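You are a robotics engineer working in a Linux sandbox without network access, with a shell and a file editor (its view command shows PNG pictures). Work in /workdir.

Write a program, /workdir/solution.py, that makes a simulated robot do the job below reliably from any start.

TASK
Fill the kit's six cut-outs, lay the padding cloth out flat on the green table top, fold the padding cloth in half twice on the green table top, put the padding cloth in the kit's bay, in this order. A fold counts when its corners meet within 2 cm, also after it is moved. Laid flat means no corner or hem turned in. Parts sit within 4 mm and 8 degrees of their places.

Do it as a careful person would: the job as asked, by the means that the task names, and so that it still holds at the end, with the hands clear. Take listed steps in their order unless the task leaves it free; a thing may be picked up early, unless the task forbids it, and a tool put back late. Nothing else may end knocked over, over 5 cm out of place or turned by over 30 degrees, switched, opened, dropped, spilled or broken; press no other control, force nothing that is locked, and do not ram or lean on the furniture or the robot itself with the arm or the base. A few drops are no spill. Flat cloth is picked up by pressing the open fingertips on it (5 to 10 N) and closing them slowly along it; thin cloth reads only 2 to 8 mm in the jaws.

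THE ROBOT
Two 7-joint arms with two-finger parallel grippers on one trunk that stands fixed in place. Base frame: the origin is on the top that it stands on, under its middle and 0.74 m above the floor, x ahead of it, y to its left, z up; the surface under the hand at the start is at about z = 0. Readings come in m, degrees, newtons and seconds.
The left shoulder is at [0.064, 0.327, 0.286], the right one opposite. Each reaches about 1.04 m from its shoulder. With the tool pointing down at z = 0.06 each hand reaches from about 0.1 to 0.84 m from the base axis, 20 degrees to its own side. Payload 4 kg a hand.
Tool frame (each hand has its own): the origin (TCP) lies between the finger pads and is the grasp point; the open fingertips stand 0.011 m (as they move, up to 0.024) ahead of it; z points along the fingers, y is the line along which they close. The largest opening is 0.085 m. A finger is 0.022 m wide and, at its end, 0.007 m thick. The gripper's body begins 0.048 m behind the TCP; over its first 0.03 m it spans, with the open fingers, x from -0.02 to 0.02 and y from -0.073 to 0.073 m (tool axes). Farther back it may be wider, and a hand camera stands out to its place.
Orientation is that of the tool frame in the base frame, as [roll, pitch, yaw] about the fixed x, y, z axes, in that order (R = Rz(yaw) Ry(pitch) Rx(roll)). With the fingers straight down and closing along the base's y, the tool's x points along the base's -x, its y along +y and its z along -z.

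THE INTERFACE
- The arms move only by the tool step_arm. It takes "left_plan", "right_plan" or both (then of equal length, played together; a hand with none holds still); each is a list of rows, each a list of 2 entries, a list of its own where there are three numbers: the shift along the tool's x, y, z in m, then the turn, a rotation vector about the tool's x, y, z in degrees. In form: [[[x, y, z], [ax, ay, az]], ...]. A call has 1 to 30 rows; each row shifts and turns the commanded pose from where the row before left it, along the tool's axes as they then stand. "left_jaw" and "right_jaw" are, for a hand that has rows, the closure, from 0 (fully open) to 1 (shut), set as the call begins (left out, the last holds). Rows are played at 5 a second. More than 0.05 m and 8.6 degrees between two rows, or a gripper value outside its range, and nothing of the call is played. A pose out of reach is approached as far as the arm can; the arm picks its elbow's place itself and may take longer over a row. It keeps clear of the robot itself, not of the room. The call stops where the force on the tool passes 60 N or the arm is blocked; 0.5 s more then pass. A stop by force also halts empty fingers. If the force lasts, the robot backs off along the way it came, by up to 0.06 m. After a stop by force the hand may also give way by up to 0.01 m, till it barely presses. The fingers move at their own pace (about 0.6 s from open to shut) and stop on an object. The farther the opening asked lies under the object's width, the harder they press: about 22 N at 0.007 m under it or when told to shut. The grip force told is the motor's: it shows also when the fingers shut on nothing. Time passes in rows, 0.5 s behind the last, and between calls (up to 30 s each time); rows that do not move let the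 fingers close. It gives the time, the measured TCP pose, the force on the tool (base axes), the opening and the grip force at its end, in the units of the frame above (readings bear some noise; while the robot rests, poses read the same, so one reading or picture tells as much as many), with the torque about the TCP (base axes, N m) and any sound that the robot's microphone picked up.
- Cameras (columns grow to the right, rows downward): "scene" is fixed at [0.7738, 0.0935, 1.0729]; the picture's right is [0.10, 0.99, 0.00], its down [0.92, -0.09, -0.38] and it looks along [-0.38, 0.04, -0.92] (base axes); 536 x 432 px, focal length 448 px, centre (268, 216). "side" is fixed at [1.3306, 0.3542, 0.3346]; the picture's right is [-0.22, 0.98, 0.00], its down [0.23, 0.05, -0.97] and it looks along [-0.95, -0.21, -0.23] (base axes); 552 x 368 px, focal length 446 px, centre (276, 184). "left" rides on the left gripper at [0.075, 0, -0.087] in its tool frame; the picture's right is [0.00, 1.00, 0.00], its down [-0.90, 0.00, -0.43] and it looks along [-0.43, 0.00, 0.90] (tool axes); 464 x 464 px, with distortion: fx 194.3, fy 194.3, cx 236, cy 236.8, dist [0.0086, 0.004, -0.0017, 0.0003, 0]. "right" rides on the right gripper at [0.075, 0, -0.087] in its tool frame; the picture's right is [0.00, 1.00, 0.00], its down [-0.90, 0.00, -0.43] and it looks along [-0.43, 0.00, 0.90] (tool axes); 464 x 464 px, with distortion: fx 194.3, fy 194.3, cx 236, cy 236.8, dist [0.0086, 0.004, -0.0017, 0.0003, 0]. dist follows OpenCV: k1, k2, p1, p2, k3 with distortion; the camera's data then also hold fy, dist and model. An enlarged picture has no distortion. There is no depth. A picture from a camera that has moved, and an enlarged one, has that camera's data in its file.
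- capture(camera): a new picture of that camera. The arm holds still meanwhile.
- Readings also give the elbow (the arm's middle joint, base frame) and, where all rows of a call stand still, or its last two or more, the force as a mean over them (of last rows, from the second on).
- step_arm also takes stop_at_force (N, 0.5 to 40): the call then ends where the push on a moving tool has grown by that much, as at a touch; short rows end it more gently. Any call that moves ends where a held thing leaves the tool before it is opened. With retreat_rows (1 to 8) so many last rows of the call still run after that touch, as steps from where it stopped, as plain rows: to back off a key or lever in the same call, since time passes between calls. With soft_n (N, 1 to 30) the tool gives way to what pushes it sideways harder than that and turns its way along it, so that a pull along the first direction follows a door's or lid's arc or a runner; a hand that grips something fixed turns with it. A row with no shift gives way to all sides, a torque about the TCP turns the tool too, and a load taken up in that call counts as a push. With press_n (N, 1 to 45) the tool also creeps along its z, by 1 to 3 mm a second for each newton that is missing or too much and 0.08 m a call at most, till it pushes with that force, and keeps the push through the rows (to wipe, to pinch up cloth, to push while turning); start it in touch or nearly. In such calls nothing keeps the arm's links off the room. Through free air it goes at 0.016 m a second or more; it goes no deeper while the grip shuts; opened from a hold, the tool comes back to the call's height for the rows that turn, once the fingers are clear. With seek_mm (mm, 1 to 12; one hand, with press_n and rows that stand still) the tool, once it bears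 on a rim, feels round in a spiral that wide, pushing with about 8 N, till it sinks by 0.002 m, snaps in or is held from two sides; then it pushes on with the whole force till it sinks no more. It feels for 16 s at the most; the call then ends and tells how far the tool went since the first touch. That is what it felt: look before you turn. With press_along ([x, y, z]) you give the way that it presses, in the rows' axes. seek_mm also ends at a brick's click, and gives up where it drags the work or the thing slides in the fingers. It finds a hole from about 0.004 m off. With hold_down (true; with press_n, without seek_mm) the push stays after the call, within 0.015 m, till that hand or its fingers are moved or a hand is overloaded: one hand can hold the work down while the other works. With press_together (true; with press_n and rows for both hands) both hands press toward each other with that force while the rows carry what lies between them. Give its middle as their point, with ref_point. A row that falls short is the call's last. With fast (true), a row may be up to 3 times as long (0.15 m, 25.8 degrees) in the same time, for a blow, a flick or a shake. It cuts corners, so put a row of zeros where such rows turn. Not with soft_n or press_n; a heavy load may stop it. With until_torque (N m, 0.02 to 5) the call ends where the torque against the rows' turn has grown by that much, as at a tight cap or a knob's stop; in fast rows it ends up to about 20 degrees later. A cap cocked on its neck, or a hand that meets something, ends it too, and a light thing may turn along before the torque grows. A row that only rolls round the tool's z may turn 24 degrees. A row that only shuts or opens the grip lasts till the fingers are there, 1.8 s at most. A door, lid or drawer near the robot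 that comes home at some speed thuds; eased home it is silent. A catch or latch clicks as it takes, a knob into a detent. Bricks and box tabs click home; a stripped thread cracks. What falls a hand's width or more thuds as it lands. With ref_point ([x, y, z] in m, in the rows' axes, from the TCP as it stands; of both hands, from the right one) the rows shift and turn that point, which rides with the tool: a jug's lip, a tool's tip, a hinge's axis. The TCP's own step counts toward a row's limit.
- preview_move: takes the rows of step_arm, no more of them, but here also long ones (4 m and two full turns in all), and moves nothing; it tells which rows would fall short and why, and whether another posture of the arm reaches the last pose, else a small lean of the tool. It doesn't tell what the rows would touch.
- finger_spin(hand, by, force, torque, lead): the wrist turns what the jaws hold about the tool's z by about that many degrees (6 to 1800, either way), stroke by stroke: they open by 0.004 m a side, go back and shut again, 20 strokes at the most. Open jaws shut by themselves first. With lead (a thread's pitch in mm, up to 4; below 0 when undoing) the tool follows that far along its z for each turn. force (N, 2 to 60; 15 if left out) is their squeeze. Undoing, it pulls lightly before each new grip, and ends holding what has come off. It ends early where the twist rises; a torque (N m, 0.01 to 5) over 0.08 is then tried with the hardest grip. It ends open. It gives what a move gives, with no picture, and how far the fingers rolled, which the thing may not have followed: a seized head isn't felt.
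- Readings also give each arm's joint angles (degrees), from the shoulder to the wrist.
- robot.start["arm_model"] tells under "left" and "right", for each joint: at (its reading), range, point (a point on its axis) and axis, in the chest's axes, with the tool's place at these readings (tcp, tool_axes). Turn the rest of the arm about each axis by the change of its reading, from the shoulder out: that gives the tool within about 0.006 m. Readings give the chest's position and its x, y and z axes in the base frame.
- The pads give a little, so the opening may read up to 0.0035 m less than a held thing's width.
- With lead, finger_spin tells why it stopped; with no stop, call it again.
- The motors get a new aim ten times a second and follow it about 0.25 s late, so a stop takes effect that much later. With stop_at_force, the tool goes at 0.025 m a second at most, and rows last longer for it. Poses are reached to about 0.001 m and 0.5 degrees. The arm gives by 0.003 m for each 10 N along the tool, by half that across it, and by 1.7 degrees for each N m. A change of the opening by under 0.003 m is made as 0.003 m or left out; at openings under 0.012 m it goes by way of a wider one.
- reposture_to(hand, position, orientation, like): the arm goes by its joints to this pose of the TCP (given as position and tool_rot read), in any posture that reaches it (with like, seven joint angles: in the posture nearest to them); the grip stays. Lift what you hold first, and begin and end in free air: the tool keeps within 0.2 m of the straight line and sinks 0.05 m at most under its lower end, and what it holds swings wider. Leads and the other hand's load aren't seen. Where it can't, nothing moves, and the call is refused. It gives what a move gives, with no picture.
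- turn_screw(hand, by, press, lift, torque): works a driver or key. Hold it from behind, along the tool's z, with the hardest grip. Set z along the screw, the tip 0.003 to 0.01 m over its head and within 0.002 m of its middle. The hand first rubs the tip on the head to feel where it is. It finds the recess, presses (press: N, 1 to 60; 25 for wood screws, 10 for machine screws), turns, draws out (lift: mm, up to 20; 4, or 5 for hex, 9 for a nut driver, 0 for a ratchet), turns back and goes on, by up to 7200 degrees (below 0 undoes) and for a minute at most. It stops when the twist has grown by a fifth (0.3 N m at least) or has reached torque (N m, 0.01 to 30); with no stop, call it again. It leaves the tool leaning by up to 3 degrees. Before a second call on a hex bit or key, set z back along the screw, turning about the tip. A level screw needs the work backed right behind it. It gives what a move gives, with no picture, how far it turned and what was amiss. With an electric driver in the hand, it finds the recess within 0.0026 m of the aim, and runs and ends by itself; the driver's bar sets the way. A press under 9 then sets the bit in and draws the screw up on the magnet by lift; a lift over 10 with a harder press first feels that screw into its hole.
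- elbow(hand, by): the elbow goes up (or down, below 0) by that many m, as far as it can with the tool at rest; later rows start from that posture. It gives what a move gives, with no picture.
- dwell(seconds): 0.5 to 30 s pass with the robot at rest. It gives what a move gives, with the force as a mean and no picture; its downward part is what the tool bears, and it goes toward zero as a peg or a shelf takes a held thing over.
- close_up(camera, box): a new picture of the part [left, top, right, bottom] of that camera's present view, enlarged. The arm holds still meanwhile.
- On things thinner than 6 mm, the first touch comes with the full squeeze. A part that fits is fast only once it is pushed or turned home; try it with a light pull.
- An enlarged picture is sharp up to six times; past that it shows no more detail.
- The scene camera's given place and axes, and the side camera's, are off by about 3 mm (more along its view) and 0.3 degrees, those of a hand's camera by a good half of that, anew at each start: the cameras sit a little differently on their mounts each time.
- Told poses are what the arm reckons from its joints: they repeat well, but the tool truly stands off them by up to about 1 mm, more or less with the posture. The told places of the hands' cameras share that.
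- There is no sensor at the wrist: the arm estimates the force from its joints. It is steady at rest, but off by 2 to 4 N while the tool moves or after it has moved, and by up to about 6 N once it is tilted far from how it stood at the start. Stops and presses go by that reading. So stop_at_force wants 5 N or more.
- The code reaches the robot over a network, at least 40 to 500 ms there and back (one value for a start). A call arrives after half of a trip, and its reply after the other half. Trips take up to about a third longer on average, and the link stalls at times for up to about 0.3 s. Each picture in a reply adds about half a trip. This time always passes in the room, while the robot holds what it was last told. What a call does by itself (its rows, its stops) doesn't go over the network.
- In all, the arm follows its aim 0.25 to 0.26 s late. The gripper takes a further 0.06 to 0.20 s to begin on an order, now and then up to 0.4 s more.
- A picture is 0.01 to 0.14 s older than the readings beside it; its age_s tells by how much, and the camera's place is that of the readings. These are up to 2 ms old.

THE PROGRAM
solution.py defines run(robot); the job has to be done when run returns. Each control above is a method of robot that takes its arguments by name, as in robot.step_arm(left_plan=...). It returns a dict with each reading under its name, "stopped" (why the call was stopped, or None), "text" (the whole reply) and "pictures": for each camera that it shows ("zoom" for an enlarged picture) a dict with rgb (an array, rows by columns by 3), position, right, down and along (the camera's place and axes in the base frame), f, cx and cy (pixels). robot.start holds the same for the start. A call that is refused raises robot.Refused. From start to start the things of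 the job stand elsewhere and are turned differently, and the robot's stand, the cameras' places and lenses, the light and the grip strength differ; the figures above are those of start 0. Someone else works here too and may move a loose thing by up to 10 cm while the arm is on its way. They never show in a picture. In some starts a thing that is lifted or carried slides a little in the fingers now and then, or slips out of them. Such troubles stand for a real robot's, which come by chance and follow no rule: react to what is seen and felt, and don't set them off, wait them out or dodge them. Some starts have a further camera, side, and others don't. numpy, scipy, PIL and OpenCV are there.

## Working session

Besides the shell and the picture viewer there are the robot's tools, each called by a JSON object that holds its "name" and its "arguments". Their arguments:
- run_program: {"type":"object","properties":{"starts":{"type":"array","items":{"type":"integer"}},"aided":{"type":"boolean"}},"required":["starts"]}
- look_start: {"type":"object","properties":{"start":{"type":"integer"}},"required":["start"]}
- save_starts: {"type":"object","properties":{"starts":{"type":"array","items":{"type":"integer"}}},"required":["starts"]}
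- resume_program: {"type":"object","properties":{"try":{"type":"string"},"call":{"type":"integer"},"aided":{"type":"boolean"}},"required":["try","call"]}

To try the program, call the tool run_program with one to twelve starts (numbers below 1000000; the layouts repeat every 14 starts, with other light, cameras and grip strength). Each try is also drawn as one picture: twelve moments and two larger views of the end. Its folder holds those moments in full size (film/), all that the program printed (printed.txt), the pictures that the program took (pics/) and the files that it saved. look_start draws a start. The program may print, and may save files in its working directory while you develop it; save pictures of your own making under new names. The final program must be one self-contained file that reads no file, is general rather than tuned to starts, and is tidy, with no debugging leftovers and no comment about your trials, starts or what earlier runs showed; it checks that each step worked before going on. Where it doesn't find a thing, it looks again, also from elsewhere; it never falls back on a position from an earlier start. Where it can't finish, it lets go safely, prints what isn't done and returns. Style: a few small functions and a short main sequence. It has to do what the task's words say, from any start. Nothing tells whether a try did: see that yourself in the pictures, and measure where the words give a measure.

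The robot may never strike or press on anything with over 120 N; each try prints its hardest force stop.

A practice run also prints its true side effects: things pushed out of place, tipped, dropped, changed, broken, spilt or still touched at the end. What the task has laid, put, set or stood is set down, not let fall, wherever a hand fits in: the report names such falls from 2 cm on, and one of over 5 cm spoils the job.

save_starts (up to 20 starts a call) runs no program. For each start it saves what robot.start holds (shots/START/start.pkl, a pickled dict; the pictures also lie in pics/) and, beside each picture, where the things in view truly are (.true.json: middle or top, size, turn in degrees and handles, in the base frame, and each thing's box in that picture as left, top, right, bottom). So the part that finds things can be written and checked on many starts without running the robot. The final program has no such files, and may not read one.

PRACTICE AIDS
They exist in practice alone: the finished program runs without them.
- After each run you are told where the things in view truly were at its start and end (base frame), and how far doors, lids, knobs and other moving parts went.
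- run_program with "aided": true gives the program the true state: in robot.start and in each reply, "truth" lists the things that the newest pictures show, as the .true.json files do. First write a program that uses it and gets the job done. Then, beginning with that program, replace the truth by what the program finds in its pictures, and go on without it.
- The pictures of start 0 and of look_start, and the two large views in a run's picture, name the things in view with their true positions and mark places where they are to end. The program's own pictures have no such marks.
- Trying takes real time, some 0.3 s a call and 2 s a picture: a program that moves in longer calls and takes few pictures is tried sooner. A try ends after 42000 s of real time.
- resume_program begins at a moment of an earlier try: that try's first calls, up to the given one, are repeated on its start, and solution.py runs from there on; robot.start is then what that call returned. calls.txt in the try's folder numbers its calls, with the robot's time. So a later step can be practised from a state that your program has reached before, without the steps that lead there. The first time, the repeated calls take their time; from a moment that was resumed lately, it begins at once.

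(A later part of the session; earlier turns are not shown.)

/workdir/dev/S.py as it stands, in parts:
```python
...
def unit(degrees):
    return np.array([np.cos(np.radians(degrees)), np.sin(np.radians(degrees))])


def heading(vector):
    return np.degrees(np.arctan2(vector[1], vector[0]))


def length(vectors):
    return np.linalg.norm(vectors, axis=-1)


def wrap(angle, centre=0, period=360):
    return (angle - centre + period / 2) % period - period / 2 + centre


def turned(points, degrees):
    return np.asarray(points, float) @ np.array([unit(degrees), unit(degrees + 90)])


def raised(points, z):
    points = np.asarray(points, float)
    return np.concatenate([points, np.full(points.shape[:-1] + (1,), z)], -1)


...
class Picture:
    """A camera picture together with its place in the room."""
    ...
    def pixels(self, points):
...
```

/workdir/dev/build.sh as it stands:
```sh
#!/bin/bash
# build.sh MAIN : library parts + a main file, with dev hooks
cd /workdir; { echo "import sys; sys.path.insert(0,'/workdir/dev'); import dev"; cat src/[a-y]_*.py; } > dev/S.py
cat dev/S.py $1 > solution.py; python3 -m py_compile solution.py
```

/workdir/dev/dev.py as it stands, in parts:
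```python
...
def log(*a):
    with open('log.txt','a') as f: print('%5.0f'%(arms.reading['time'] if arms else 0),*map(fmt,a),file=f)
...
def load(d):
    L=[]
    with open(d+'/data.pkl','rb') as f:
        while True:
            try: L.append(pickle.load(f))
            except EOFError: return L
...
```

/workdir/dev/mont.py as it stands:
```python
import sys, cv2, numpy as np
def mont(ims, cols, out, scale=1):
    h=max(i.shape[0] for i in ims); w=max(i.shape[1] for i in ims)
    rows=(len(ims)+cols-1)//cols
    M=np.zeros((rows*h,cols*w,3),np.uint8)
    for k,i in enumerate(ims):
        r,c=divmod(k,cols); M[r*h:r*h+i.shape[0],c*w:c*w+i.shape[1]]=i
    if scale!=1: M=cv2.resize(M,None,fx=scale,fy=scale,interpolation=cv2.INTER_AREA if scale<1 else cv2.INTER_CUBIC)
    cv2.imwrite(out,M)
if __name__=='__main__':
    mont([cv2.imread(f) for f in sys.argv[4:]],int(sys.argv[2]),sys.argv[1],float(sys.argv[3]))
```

View /workdir/dev/m1.png

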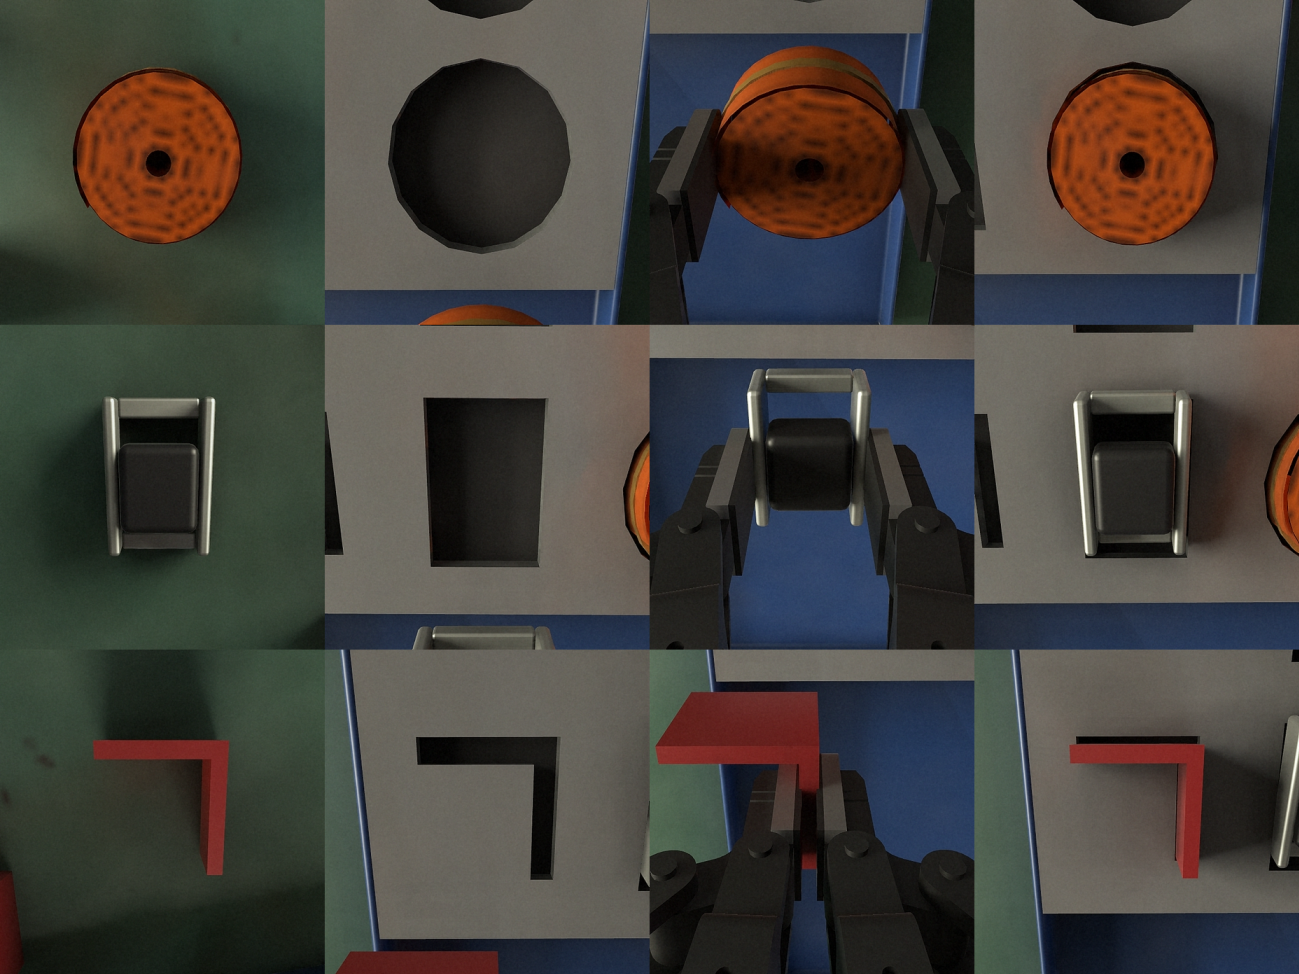

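```bash
cd /workdir/dev; cat > t5.py <<'E'
import dev,sys,glob,numpy as np,cv2
from S import *
from mont import mont
ims=[]
for r in sorted(glob.glob('/workdir/runs/040_start*')):
    L=dev.load(r); d=L[0]; P=Picture(d['pic']); c=cv2.GaussianBlur(P.rgb,(0,0),1)+2
    a=np.log(c[...,0]/c[...,1]); b=np.log(c[...,2]/c[...,1])
    m=(a<-0.15)&(b<0.0); t=np.median(c[m],0); o=[r[-8:],t.round(),np.log([t[0]/t[1],t[2]/t[1]]).round(2),np.percentile(a[m]-np.log(t[0]/t[1]),[3,97]).round(2),np.percentile(b[m]-np.log(t[2]/t[1]),[3,97]).round(2)]
    for n,z in(('lashing coil',0.025),('edge guard',0.02),('padding cloth',0.02),("kit's bay",0.004)):
        for th in d['truth']:
            if th['name']==n:
                p=np.array(th.get('centre',th.get('top'))); p[2]=z
                if n=='edge guard': p[:2]+=turned((-0.0175,0),th['yaw'])
                if n=='lashing coil': p[0]+=0.015
                u,v=P.pixels(p).round().astype(int)
                if 0<=u<464 and 0<=v<464: q=c[v,u]/t; o.append(n[-4:]+str(np.log([q[0]/q[1],q[2]/q[1],q[1]]).round(2))); break
    print(*o); ims.append(np.ascontiguousarray(d['pic']['rgb'][...,::-1]))
mont(ims[:6],3,'m1.png',0.9)
E
python3 t5.py; grep -E "   in|   end" ../runs/040_start{8,3,6,7}/log.txt | cut -d: -f2 | cut -c7-50 | paste - -
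```

```text
0_start1 [73. 88. 69.] [-0.18 -0.24] [-0.03  0.03] [-0.04  0.03] coil[ 1.05 -0.69 -0.23] uard[ 1.4   0.08 -0.95] loth[ 0.33  0.1  -1.42]  bay[ 0.02  0.54 -0.16]
_start10 [ 87. 112.  91.] [-0.25 -0.2 ] [-0.05  0.09] [-0.04  0.06] coil[ 1.06 -0.69 -0.3 ] uard[ 0.26  0.08 -0.67] loth[ 0.28  0.1  -0.68]  bay[ 0.05  0.54 -0.18]
_start11 [72. 95. 75.] [-0.27 -0.23] [-0.06  0.1 ] [-0.03  0.08] coil[ 1.05 -0.75 -0.2 ] uard[ 1.21  0.11 -0.72] loth[0.22 0.15 0.02]  bay[ 0.02  0.54 -0.19]
_start13 [ 90. 119. 103.] [-0.28 -0.15] [-0.06  0.09] [-0.03  0.05] coil[ 1.02 -0.7  -0.31] uard[ 1.01  0.11 -0.57] loth[ 0.42 -0.95  0.21]  bay[-0.02  0.56 -0.27]
0_start3 [ 78. 102.  81.] [-0.26 -0.23] [-0.05  0.1 ] [-0.04  0.05] coil[ 1.07 -0.72 -0.29] uard[ 1.28  0.02 -1.49] loth[ 0.32  0.14 -0.41]  bay[0.12 0.45 0.07]
0_start5 [56. 73. 62.] [-0.27 -0.17] [-0.05  0.11] [-0.04  0.05] coil[ 1.11 -0.74 -0.32] uard[ 1.4   0.14 -0.55] loth[ 0.27  0.13 -0.62]  bay[ 0.01  0.59 -0.15]
0_start6 [77. 94. 74.] [-0.2  -0.24] [-0.05  0.05] [-0.05  0.03] coil[ 1.08 -0.82 -0.27] uard[ 1.45  0.   -1.01] loth[ 0.48 -0.73  0.3 ]  bay[0.1  0.45 0.07]
0_start7 [76. 99. 83.] [-0.27 -0.18] [-0.05  0.11] [-0.03  0.05] coil[ 1.09 -0.92 -0.36] uard[ 1.26  0.11 -0.76] loth[ 0.25  0.12 -0.52]  bay[ 0.01  0.55 -0.16]
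0_start8 [53. 70. 56.] [-0.27 -0.22] [-0.06  0.11] [-0.08  0.07] coil[ 1.1  -0.72 -0.26] uard[ 1.22  0.02 -0.96] loth[ 0.27  0.14 -0.69]  bay[-0.    0.56 -0.11]
0_start9 [71. 92. 72.] [-0.26 -0.24] [-0.05  0.07] [-0.05  0.06] coil[ 1.02 -0.64 -0.33] uard[ 1.04  0.1  -0.7 ] loth[ 0.28  0.04 -0.76]  bay[ 0.01  0.53 -0.13]
   in 0.1 [-1.2 -0.7  0.2] [[-0.3109 -0.    	   end [0.6391 0.3822] 0.029 35 0
   in -0.2 [-2.2 -0.6  1.3] [[-1.0882  0.381	   end [ 0.6391 -0.2142] 0.029 145 0
   in 7.7 [-0.3  0.2  0.4] [[ 2.4406 -0.3767	   end [-0.136  -2.4462] 0.03 45 10
   in 7.1 [-0.5  0.5  0.6] [[ 2.2993  0.4865	   end [-0.8431 -0.9214] 0.03 45 10
   in 0 [-2.5 -0.5  2.2] [[  4.9534 -17.4374	   end [-0.2467  1.0893] 0.034 45 0
   in -0.5 [-0.4 -1.2  1.5] [[  4.0671 -17.0	   end [-0.2467  0.4929] 0.034 45 0
   in 8.4 [2.4 1.2 1.9] [[ 0.8698  0.0377 17	   end [ 0.4 -0.2] 0.033 -141 9
   in 5.2 [ 1.6 -0.1  0.8] [[  6.2291 -18.07	   end [ 0.8 -1.2] 0.042 90 0
   in -1.6 [1.3 0.6 4. ] [[  5.1007 -17.4463	   end [-0.2 -0.5] 0.034 90 0
   in 1.8 [-0.5  0.4  1.1] [[ 1.6311 -0.1311	   end [-0.6 -1.2] 0.029 -134 0
   in 7.9 [-0.4 -0.2  0.8] [[ 1.1122  0.3979	   end [0.4 0.5] 0.033 171 9
   in 0.1 [-0.6  1.1  5.7] [[-0.3104  0.2271	   end [-0.068  -0.3249] 0.029 118 0
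   in 6.6 [0.4 1.  1.4] [[-0.0435  0.0435 15	   end [-0.068  -0.9214] 0.029 70 0
   in 1.2 [0.3 0.3 4.9] [[-0.1804  0.1799 22	   end [-0.136   0.3822] 0.026 45 0
   in 3.1 [-1.5  1.5  7.2] [[-0.4813 -0.2265	   end [-0.136  1.2  ] 0.026 45 0
   in 2.2 [0.7 1.  2.6] [[  5.1658 -17.5092 	   end [-0.2467 -0.3249] 0.034 45 0
   in 0.9 [-2.7  2.6  4.7] [[  4.0202 -17.16	   end [ 0.4604 -0.2142] 0.034 45 0
```

View /workdir/dev/m1.png

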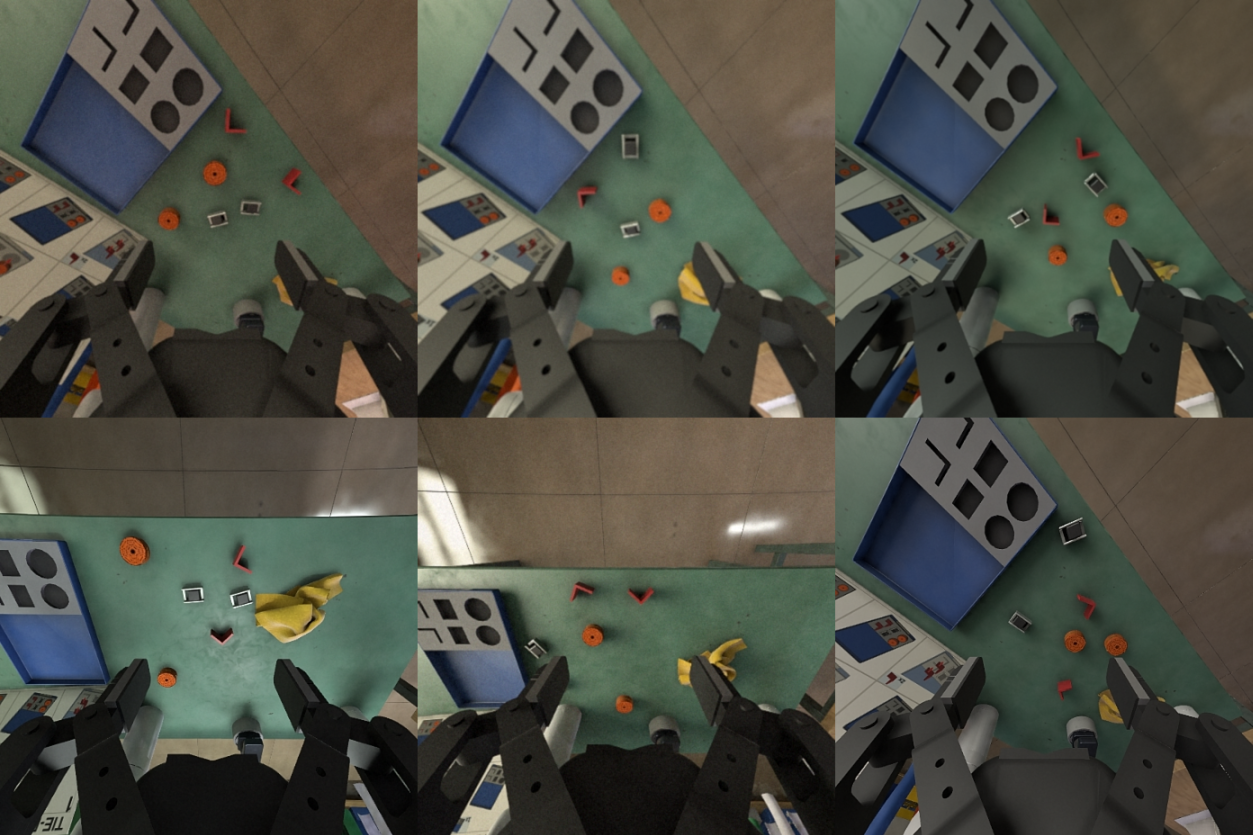

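```bash
cd /workdir/src && cat > b_eyes.py <<'E'


# ---------------------------------------------------------------- pictures

class Picture:
    """A camera picture with its place in the room; colours are relative to the table's green."""

    def __init__(self, data, green=1.0):
        self.rgb = (np.asarray(data["rgb"], np.float32) + 2) / np.float32(green)
        self.position = np.array(data["position"])
        self.axes = np.array([data["right"], data["down"], data["along"]]).T
        self.focal = np.array([data["f"], data.get("fy") or data["f"]])
        self.centre = np.array([data["cx"], data["cy"]])
        self.dist = data.get("dist")

    def pixels(self, points):
        seen = (np.asarray(points, float) - self.position) @ self.axes
        flat = seen[..., :2] / np.maximum(seen[..., 2:], 1e-3)
        if self.dist is not None:
            k1, k2, p1, p2, k3 = self.dist
            x, y = np.clip(flat[..., 0], -3, 3), np.clip(flat[..., 1], -3, 3)
            r = x * x + y * y
            scale = 1 + r * (k1 + r * (k2 + r * k3))
            flat = np.stack([x * scale + 2 * p1 * x * y + p2 * (r + 2 * x * x),
                             y * scale + 2 * p2 * x * y + p1 * (r + 2 * y * y)], -1)
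        return self.centre + self.focal * flat

    def colours(self, points, blur=0.8):
        """The log colours at a grid of points; NaN where the picture does not show them."""
        uv = np.clip(self.pixels(points), -9, 9999).astype(np.float32)
        image = np.log(cv2.GaussianBlur(self.rgb, (0, 0), blur))
        return cv2.remap(image, uv[..., 0], uv[..., 1], cv2.INTER_LINEAR, borderValue=[np.nan] * 3)


class Plan:
    """A picture redrawn as seen from above, on a level plane; rows run along y, columns along x."""

    def __init__(self, picture, centre, half, cell, z=0.0):
        self.cell, self.z = cell, z
        steps = np.arange(-round(half / cell), round(half / cell) + 1) * cell
        self.xy = np.asarray(centre) + np.dstack(np.meshgrid(steps, steps))
        red, green, blue = np.moveaxis(picture.colours(raised(self.xy, z)), -1, 0)
        self.seen = np.isfinite(green)
        self.light, self.red, self.blue = green, red - green, blue - green

    def mask(self, colour):
        red, blue = self.red, self.blue
        return {"green": (abs(red) < 0.16) & (abs(blue) < 0.2),
                "orange": (red > 0.78) & (blue < -0.3),
                "red": (red > 0.7) & (blue > -0.3),
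                "yellow": (red > 0.25) & (red < 0.78) & (blue < -0.22),
                "silver": (red > 0.08) & (red < 0.5) & (abs(blue) < 0.3) & (self.light > 0.2),
                "blue": (blue > 0.35) & (red < 0.25)}[colour]

    def disc(self, radius):
        size = 2 * round(radius / self.cell) + 1
        return cv2.getStructuringElement(cv2.MORPH_ELLIPSE, (size, size))

    def grown(self, mask, by):
        return cv2.dilate(mask.astype(np.uint8), self.disc(by)) > 0

    def blobs(self, mask, bridge):
        """The mask's connected patches, largest first, with gaps up to bridge closed."""
        closed = cv2.morphologyEx(mask.astype(np.uint8), cv2.MORPH_CLOSE, self.disc(bridge / 2))
        _, labels, stats, _ = cv2.connectedComponentsWithStats(closed)
        return [labels == 1 + i for i in np.argsort(-stats[1:, 4])[:40]]

    def match(self, feature, shapes, yaws, margin=0.006):
        """The best place and yaw of a drawing of (polygon, value) pairs, and its score."""
        size = int(np.ceil((max(length(shape).max() for shape, _ in shapes) + margin) / self.cell))
        best = (-1, None, None)
        for yaw in yaws:
            drawing = np.zeros((2 * size + 1,) * 2, np.float32)
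            for shape, value in shapes:
                corners = np.round((turned(shape, yaw) / self.cell + size) * 16).astype(np.int32)
                cv2.fillPoly(drawing, [corners], value, shift=4)
            scores = cv2.matchTemplate(np.nan_to_num(feature.astype(np.float32)),
                                       cv2.GaussianBlur(drawing, (0, 0), 1), cv2.TM_CCOEFF_NORMED)
            _, score, _, (column, row) = cv2.minMaxLoc(scores)
            if score > best[0]:
                best = (score, self.xy[row + size, column + size], yaw)
        return best


def table_green(picture):
    rgb = cv2.GaussianBlur(picture.rgb, (0, 0), 1.5).reshape(-1, 3)
    green = (rgb[:, 0] < 0.9 * rgb[:, 1]) & (rgb[:, 2] < rgb[:, 1]) & (rgb[:, 1] > 25)
    return np.median(rgb[green], 0) if green.mean() > 0.03 else None


def edge_samples(polygon, spacing=0.002):
    """Points along a counter-clockwise polygon's sides, and the outward normals there."""
    points, normals = [], []
    for start, end in zip(polygon, np.roll(polygon, -1, 0)):
        count = max(round(length(end - start) / spacing) - 1, 1)
        points += list(np.linspace(start, end, count + 2)[1:-1])
        normals += [unit(heading(end - start) - 90)] * count
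    return np.array(points), np.array(normals)


def fit_edges(picture, edges, xy, yaw, top, foot, faint):
    """Shifts and turns an upright shape onto its outline; also tells the share of it that fits."""
    for span in (0.004, 0.002, 0.002):
        arms, normals = turned(edges[0], yaw), turned(edges[1], yaw)
        facing = np.sum((picture.position[:2] - xy - arms) * normals, 1) > 0
        offsets = np.arange(span, -span, -0.0001)
        grid = np.concatenate([(xy + arms)[:, None] + offsets[:, None] * normals[:, None],
                               np.where(facing, foot, top)[:, None, None] + 0 * offsets[:, None]], 2)
        colours = np.nan_to_num(picture.colours(grid, blur=1.3))
        change = length(colours[:, 6:] - colours[:, :-6])
        peaks = (change[:, 1:-1] >= change[:, :-2]) & (change[:, 1:-1] > change[:, 2:])
        peaks &= change[:, 1:-1] > np.maximum(faint * change.max(1, keepdims=True), 0.09)
        found, out = peaks.any(1), offsets[4 + peaks.argmax(1)]
        lever = arms[:, 0] * normals[:, 1] - arms[:, 1] * normals[:, 0]
        moves = np.c_[normals, lever / 0.03, np.ones(len(out))]
        model = np.vstack([moves[found], np.diag([0.01, 0.01, 0.3, 1])])
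        wanted = np.r_[out[found], 0, 0, 0, 0] * 1000
        shift = least_squares(lambda p: model @ p - wanted, np.zeros(4),
                              loss="cauchy", f_scale=span * 120).x / 1000
        xy, yaw = xy + shift[:2], yaw + np.degrees(shift[2] / 0.03)
    fit_edges.dbg = (grid[np.arange(len(out)), 4 + peaks.argmax(1)][found], shift[3])  #dev
    return xy, yaw, np.mean(found & (abs(moves @ shift - out) < 0.0007))
E
cat > c_kit.py <<'E'


# ---------------------------------------------------------------- the kit and its parts

def circle(radius):
    return radius * unit(np.arange(0, 360, 10)).T


def box(x0, x1, y0, y1):
    return np.array([[x0, y0], [x1, y0], [x1, y1], [x0, y1]])


def angle_shape(size, thickness):
    low, high = -size / 2, size / 2
    inner = low + thickness
    return np.array([[low, low], [high, low], [high, inner], [inner, inner], [inner, high], [low, high]])


def plate_edges():
    """The outer sides and the ends of a buckle's two side plates."""
    sides = [((0.017 * s, y), (s, 0)) for s in (1, -1) for y in np.linspace(-0.02, 0.02, 13)]
    ends = [((x * s, 0.024 * e), (0, e)) for s in (1, -1) for e in (1, -1) for x in (0.0149, 0.0153, 0.0157)]
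    return tuple(np.array(column, float) for column in zip(*sides + ends))


# grasps: (place on the part, the tool's yaw against the part's); slot: place along the tray's x
Kind = namedtuple("Kind", "name colour drawing edges top foot width grip_z grasps hole slot")
KINDS = (
    Kind("coil", "orange", [(circle(0.0275), 1)], edge_samples(circle(0.0275)), 0.025, 0.0,
         0.055, 0.029, [((0, 0), yaw) for yaw in range(0, 360, 30)], circle(0.0287), -0.0664),
    Kind("buckle", "silver",
         [(box(-0.017, 0.017, -0.024, 0.024), 1), (box(-0.013, 0.013, -0.017, 0.024), -1)],
         plate_edges(), 0.016, 0.004,
         0.034, 0.031, [((0, 0), 90), ((0, 0), 270)], box(-0.018, 0.018, -0.025, 0.025), 0.0065),
    Kind("guard", "red", [(angle_shape(0.04, 0.005), 1)], edge_samples(angle_shape(0.04, 0.005)), 0.035, 0.0,
         0.005, 0.0375, [((-0.0175, 0.005), 90), ((-0.0175, 0.005), 270), ((0.005, -0.0175), 0),
                         ((0.005, -0.0175), 180)], angle_shape(0.042, 0.007), 0.0752))
ROWS = (-0.0718, -0.1405)
FOAM_TOP, HOLE_FLOOR, BAY_FLOOR = 0.024, 0.016, 0.004

Place = namedtuple("Place", "xy yaw")


def find_tray(picture, centre, half):
    """The tray's place, from the pattern of cut-outs in its foam and the blue bay beside them."""
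    plan = Plan(picture, centre, half, 0.003, FOAM_TOP)
    middle = np.array([0, np.mean(ROWS)])
    holes = [(kind.hole + (kind.slot, row) - middle, -1) for kind in KINDS for row in ROWS]
    foam = [(box(-0.108, 0.108, -0.072, 0.076), 0.6)] + holes
    score, xy, yaw = plan.match(np.clip(plan.light, -1, 0.5), foam, range(0, 360, 4), margin=0)
    place = Place(xy - turned(middle, yaw), yaw)
    bay = length(plan.xy - place.xy - turned((0, 0.05), yaw)) < 0.06
    find_tray.dbg = score, plan.mask("blue")[bay].mean()  #dev
    return place if score > 0.45 and bay.any() and plan.mask("blue")[bay].mean() > 0.4 else None


def measure_hole(picture, kind, guess, radius):
    """An empty cut-out's exact place, or None."""
    plan = Plan(picture, guess.xy, radius, 0.001, FOAM_TOP)
    score, xy, yaw = plan.match(plan.light, [(kind.hole, -1)], guess.yaw + np.arange(-6, 7, 2), 0.002)
    xy, yaw, share = fit_edges(picture, edge_samples(kind.hole), xy, yaw, FOAM_TOP, FOAM_TOP, 0.1)
    measure_hole.dbg = score, share  #dev
    return Place(xy, guess.yaw if kind.name == "coil" else yaw) if score > 0.6 and share > 0.5 else None


def measure_part(picture, kind, guess, radius, base=0.0):
    """The exact place of an upright part near a guess, or None."""
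    plan = Plan(picture, guess, radius, 0.001, base + kind.top)
    feature = np.clip(plan.light, -0.6, 0.6) if kind.name == "buckle" else plan.mask(kind.colour)
    score, xy, yaw = plan.match(feature, kind.drawing, [0] if kind.name == "coil" else range(0, 360, 4), 0.002)
    if score < 0.4:
        return None
    xy, yaw, share = fit_edges(picture, kind.edges, xy, yaw, base + kind.top, base + kind.foot, 0.35)
    measure_part.dbg = score, share  #dev
    return Place(xy, yaw) if share > 0.5 else None
E
cd /workdir; dev/build.sh dev/x1.py; cd dev; cat > t6.py <<'E'
import dev,sys,glob,numpy as np,cv2,time
from S import *
from mont import mont
A=np.array; NM={'lashing coil':0,'small cam buckle':1,'edge guard':2}
ims=[]
for r in sorted(glob.glob('/workdir/runs/040_start*')):
    L=dev.load(r); g=table_green(Picture(L[0]['pic'])); tr=[t for d in L[:2] for t in d['truth'] if t['name']=='kit tray'][0]
    o=[]
    for d in L[:2]:
        t=time.time(); p=find_tray(Picture(d['pic'],g),(0.45,0.35),0.5); o+=[None if p is None else (((p.xy-tr['centre'][:2])*1000).round(),p.yaw),A(find_tray.dbg).round(2)]
    print(r[-8:],*map(dev.fmt,o),round(time.time()-t,1))
    E={}
    for d in L[2:]:
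        if d['tag'] not in('part','hole'): continue
        P=Picture(d['pic'],g); k=KINDS[NM[d['name']]]; yaw=d['reading']['left_tool_rot'][2]-180
        if d['tag']=='part':
            th=min([t for t in d['truth'] if t['name']==d['name']],key=lambda t:length(t['centre'][:2]-d['c'])); c=A(th['centre'][:2]); y=th['yaw']
            p=measure_part(P,k,d['c'],0.05); dbg=measure_part.dbg
        else: c=d['c']; y=tr['yaw']; p=measure_hole(P,k,Place(c+[0.003,-0.002],y+2),0.05); dbg=measure_hole.dbg
        E.setdefault(d['tag'],[]).append('%s FAIL %.2f %.2f'%(k.name[0],*dbg) if p is None else '%s %.1f %.1f %.0f (%.2f %.2f)'%(k.name[0],*turned(p.xy-c,-yaw)*1000,0 if k.name=='coil' else wrap(p.yaw-y),*dbg))
        if (p is None or dbg[1]<0.75) and len(ims)<12:
            im=np.ascontiguousarray(d['pic']['rgb'][...,::-1])
            for u in P.pixels(fit_edges.dbg[0]): cv2.circle(im,tuple(map(int,u)),1,(255,255,0),-1)
            ims.append(im[70:400,70:400])
    for k in E: print('   ',k,' | '.join(E[k]))
if ims: mont(ims,4,'m1.png',1)
E
python3 t6.py
```

```text
0_start1 [[-2. -2.] 44] [0.84 1.  ] [[-2.  1.] 44] [0.75 1.  ] 0.2
    part c 1.0 1.9 0 (0.84 0.78) | c 1.0 1.8 0 (0.84 0.58) | b 0.5 1.0 -180 (0.70 0.92) | b 2.4 1.5 -0 (0.77 1.00)
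    hole c 0.8 1.3 0 (0.81 0.96) | c 1.6 1.3 0 (0.82 0.99) | b 0.8 2.0 -0 (0.90 0.76)
_start10 [[-2. -5.] 44] [0.79 1.  ] [[-2. -2.] 44] [0.74 1.  ] 0.2
    part c FAIL 0.83 0.25 | b 2.5 3.0 180 (0.53 0.95) | b 2.5 2.2 -0 (0.75 0.87) | g 1.7 2.8 -0 (0.88 0.79) | g 4.1 2.4 -1 (0.90 0.99)
    hole c 1.9 2.1 0 (0.78 0.92) | b 1.5 2.4 -0 (0.89 0.85) | b 2.7 2.5 -0 (0.90 0.90) | g 1.6 3.1 0 (0.91 1.00)
_start11 [[4. 1.] 44] [0.82 1.  ] [[1. 1.] 44] [0.74 1.  ] 0.2
    part c -1.3 -1.7 0 (0.87 0.97) | c -1.3 -1.5 0 (0.88 0.94) | b -2.2 0.4 0 (0.61 1.00) | b -0.9 -0.6 -1 (0.67 0.97) | g -1.9 -0.6 -0 (0.84 0.97) | g -1.5 -0.5 -1 (0.85 0.99)
    hole c -0.4 -1.4 0 (0.78 1.00) | c 0.2 0.0 0 (0.84 0.99) | b -0.4 1.1 -0 (0.88 0.74) | b -1.5 -0.5 -0 (0.92 0.78) | g -1.2 -2.0 -0 (0.92 1.00) | g -1.9 -1.8 -0 (0.90 0.95)
_start13 [[1. 9.] 88] [0.66 1.  ] [[1. 6.] 88] [0.81 1.  ] 0.2
    part c -0.3 -0.8 0 (0.88 1.00) | b -0.8 -0.3 -0 (0.60 0.97) | b -0.7 -0.6 0 (0.62 1.00) | g 0.6 -0.7 -0 (0.86 0.99) | g 0.1 0.9 -0 (0.92 0.99)
    hole c 0.9 -0.9 0 (0.86 0.99) | b -0.5 0.3 -0 (0.87 1.00) | b 0.4 0.4 -0 (0.88 1.00) | g 0.8 -1.9 -0 (0.91 1.00) | g -0.2 1.3 -0 (0.86 1.00)
0_start3 [[2. 9.] 88] [0.61 1.  ] [[2. 6.] 88] [0.62 0.82] 0.2
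    part c 0.1 -1.7 0 (0.85 0.81) | g -0.7 0.4 0 (0.90 0.96) | g -0.2 -2.0 0 (0.92 1.00)
    hole c 0.2 -1.3 0 (0.82 0.86) | g 0.2 0.7 0 (0.91 1.00) | g 0.8 0.5 0 (0.90 0.99)
0_start5 [[4. 1.] 44] [0.76 1.  ] [[1. 1.] 44] [0.74 1.  ] 0.2
    part c -1.0 -0.9 0 (0.85 0.89) | c -0.9 -1.3 0 (0.85 0.86) | b 0.5 -0.3 -1 (0.53 1.00) | b 0.4 -2.0 179 (0.79 0.92) | g -0.6 -0.7 -1 (0.84 0.96)
    hole c -0.5 -1.9 0 (0.80 0.86) | c 0.1 -2.1 0 (0.81 0.86) | b -0.6 -1.2 -0 (0.89 0.99) | b -2.4 -1.4 -1 (0.88 1.00)
0_start6 [[2. 3.] 88] [0.63 1.  ] [[2. 6.] 88] [0.7 0.8] 0.2
    part c -0.2 0.1 0 (0.84 0.72) | c 0.1 -0.8 0 (0.84 0.75)
    hole c 0.3 -1.2 0 (0.79 0.96) | c 0.9 -1.0 0 (0.80 0.92)
0_start7 [[4. 1.] 44] [0.77 1.  ] [[ 4. -2.] 44] [0.71 1.  ] 0.2
    part c -0.9 0.7 0 (0.90 1.00) | c -1.9 0.4 0 (0.90 1.00) | b -1.5 0.6 180 (0.74 0.95) | b -1.4 -0.5 180 (0.75 1.00) | g -1.6 -0.5 -1 (0.92 0.99) | g -2.1 0.8 -0 (0.92 0.97)
    hole c -1.4 -0.3 0 (0.79 0.88) | c -0.7 -0.5 0 (0.78 0.86) | b -1.9 0.6 -0 (0.88 0.79) | b -1.2 0.5 -0 (0.89 0.79) | g -1.9 2.1 -0 (0.92 0.97) | g -1.3 2.2 -0 (0.91 0.97)
0_start8 [[1. 4.] 44] [0.7 1. ] [[1. 4.] 44] [0.68 1.  ] 0.2
    part c 0.4 -2.4 0 (0.83 0.53) | c FAIL 0.84 0.50 | b -0.6 -0.5 -0 (0.63 0.92) | b -0.7 -2.3 -0 (0.75 1.00) | g 1.0 -0.7 0 (0.91 0.92) | g 0.9 -1.1 0 (0.91 1.00)
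    hole c 0.5 -2.0 0 (0.75 0.86) | c 0.9 -2.3 0 (0.76 0.85) | b 0.1 -1.4 0 (0.87 0.99) | b 1.0 -1.5 0 (0.87 1.00) | g 0.2 -0.5 0 (0.90 1.00) | g 1.1 -0.4 0 (0.90 1.00)
0_start9 [[1. 1.] 44] [0.82 1.  ] [[1. 1.] 44] [0.69 1.  ] 0.2
    part c -1.0 -0.4 0 (0.88 1.00) | c -0.3 0.2 0 (0.88 1.00) | b 0.4 -0.4 0 (0.66 1.00) | b -0.6 -0.4 -0 (0.67 0.97) | g 1.4 -0.4 1 (0.91 1.00) | g -1.1 0.1 -0 (0.92 0.97)
    hole c -0.7 -0.5 0 (0.84 1.00) | c 0.0 -0.4 0 (0.82 1.00) | b -0.8 0.4 0 (0.86 0.82) | b 0.1 -2.2 0 (0.88 1.00) | g -1.3 1.8 -0 (0.86 1.00) | g -0.5 1.4 0 (0.86 1.00)
```

View /workdir/dev/m1.png

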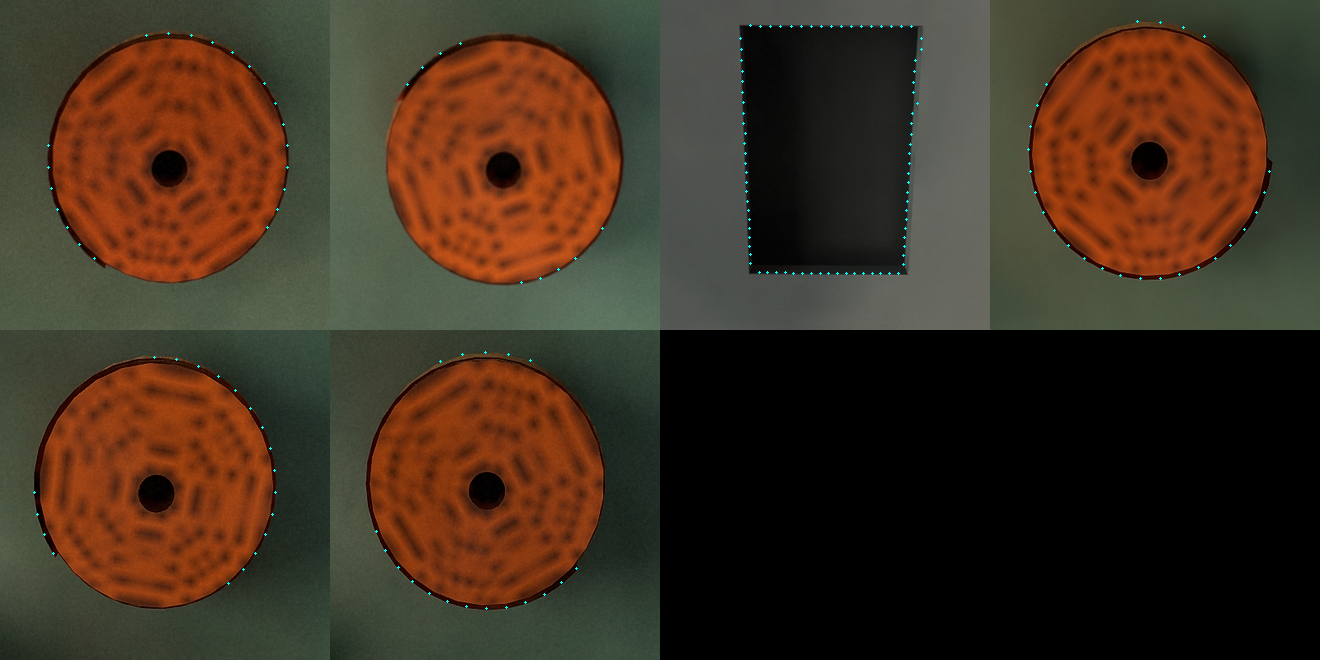

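```bash
cd /workdir/dev; cat > t7.py <<'E'
import dev,sys,glob,numpy as np,cv2,time
from S import *
from mont import mont
A=np.array
ims=[]
for r in sorted(glob.glob('/workdir/runs/040_start*')):
    L=dev.load(r); g=table_green(Picture(L[0]['pic']))
    for d in L[2:]:
        if d['tag']!='part' or 'buckle' not in d['name']: continue
        P=Picture(d['pic'],g); k=KINDS[1]
        th=min([t for t in d['truth'] if t['name']==d['name']],key=lambda t:length(t['centre'][:2]-d['c']))
        p=measure_part(P,k,d['c'],0.05); y=wrap(p.yaw,th['yaw'],180)
        s=np.arange(-0.03,0.03,0.0004); xy=p.xy+turned(np.dstack(np.meshgrid(s*0.8,s)),y)
        im=np.clip(np.exp(np.nan_to_num(P.colours(raised(xy,0.016))))*110,0,255).astype(np.uint8)[...,::-1].copy()
        cv2.putText(im,'%d'%wrap(p.yaw-th['yaw']),(2,12),0,0.4,(0,255,255)); ims.append(im)
mont(ims,8,'m1.png',1)
E
python3 t7.py
```

```text
(no output)
```

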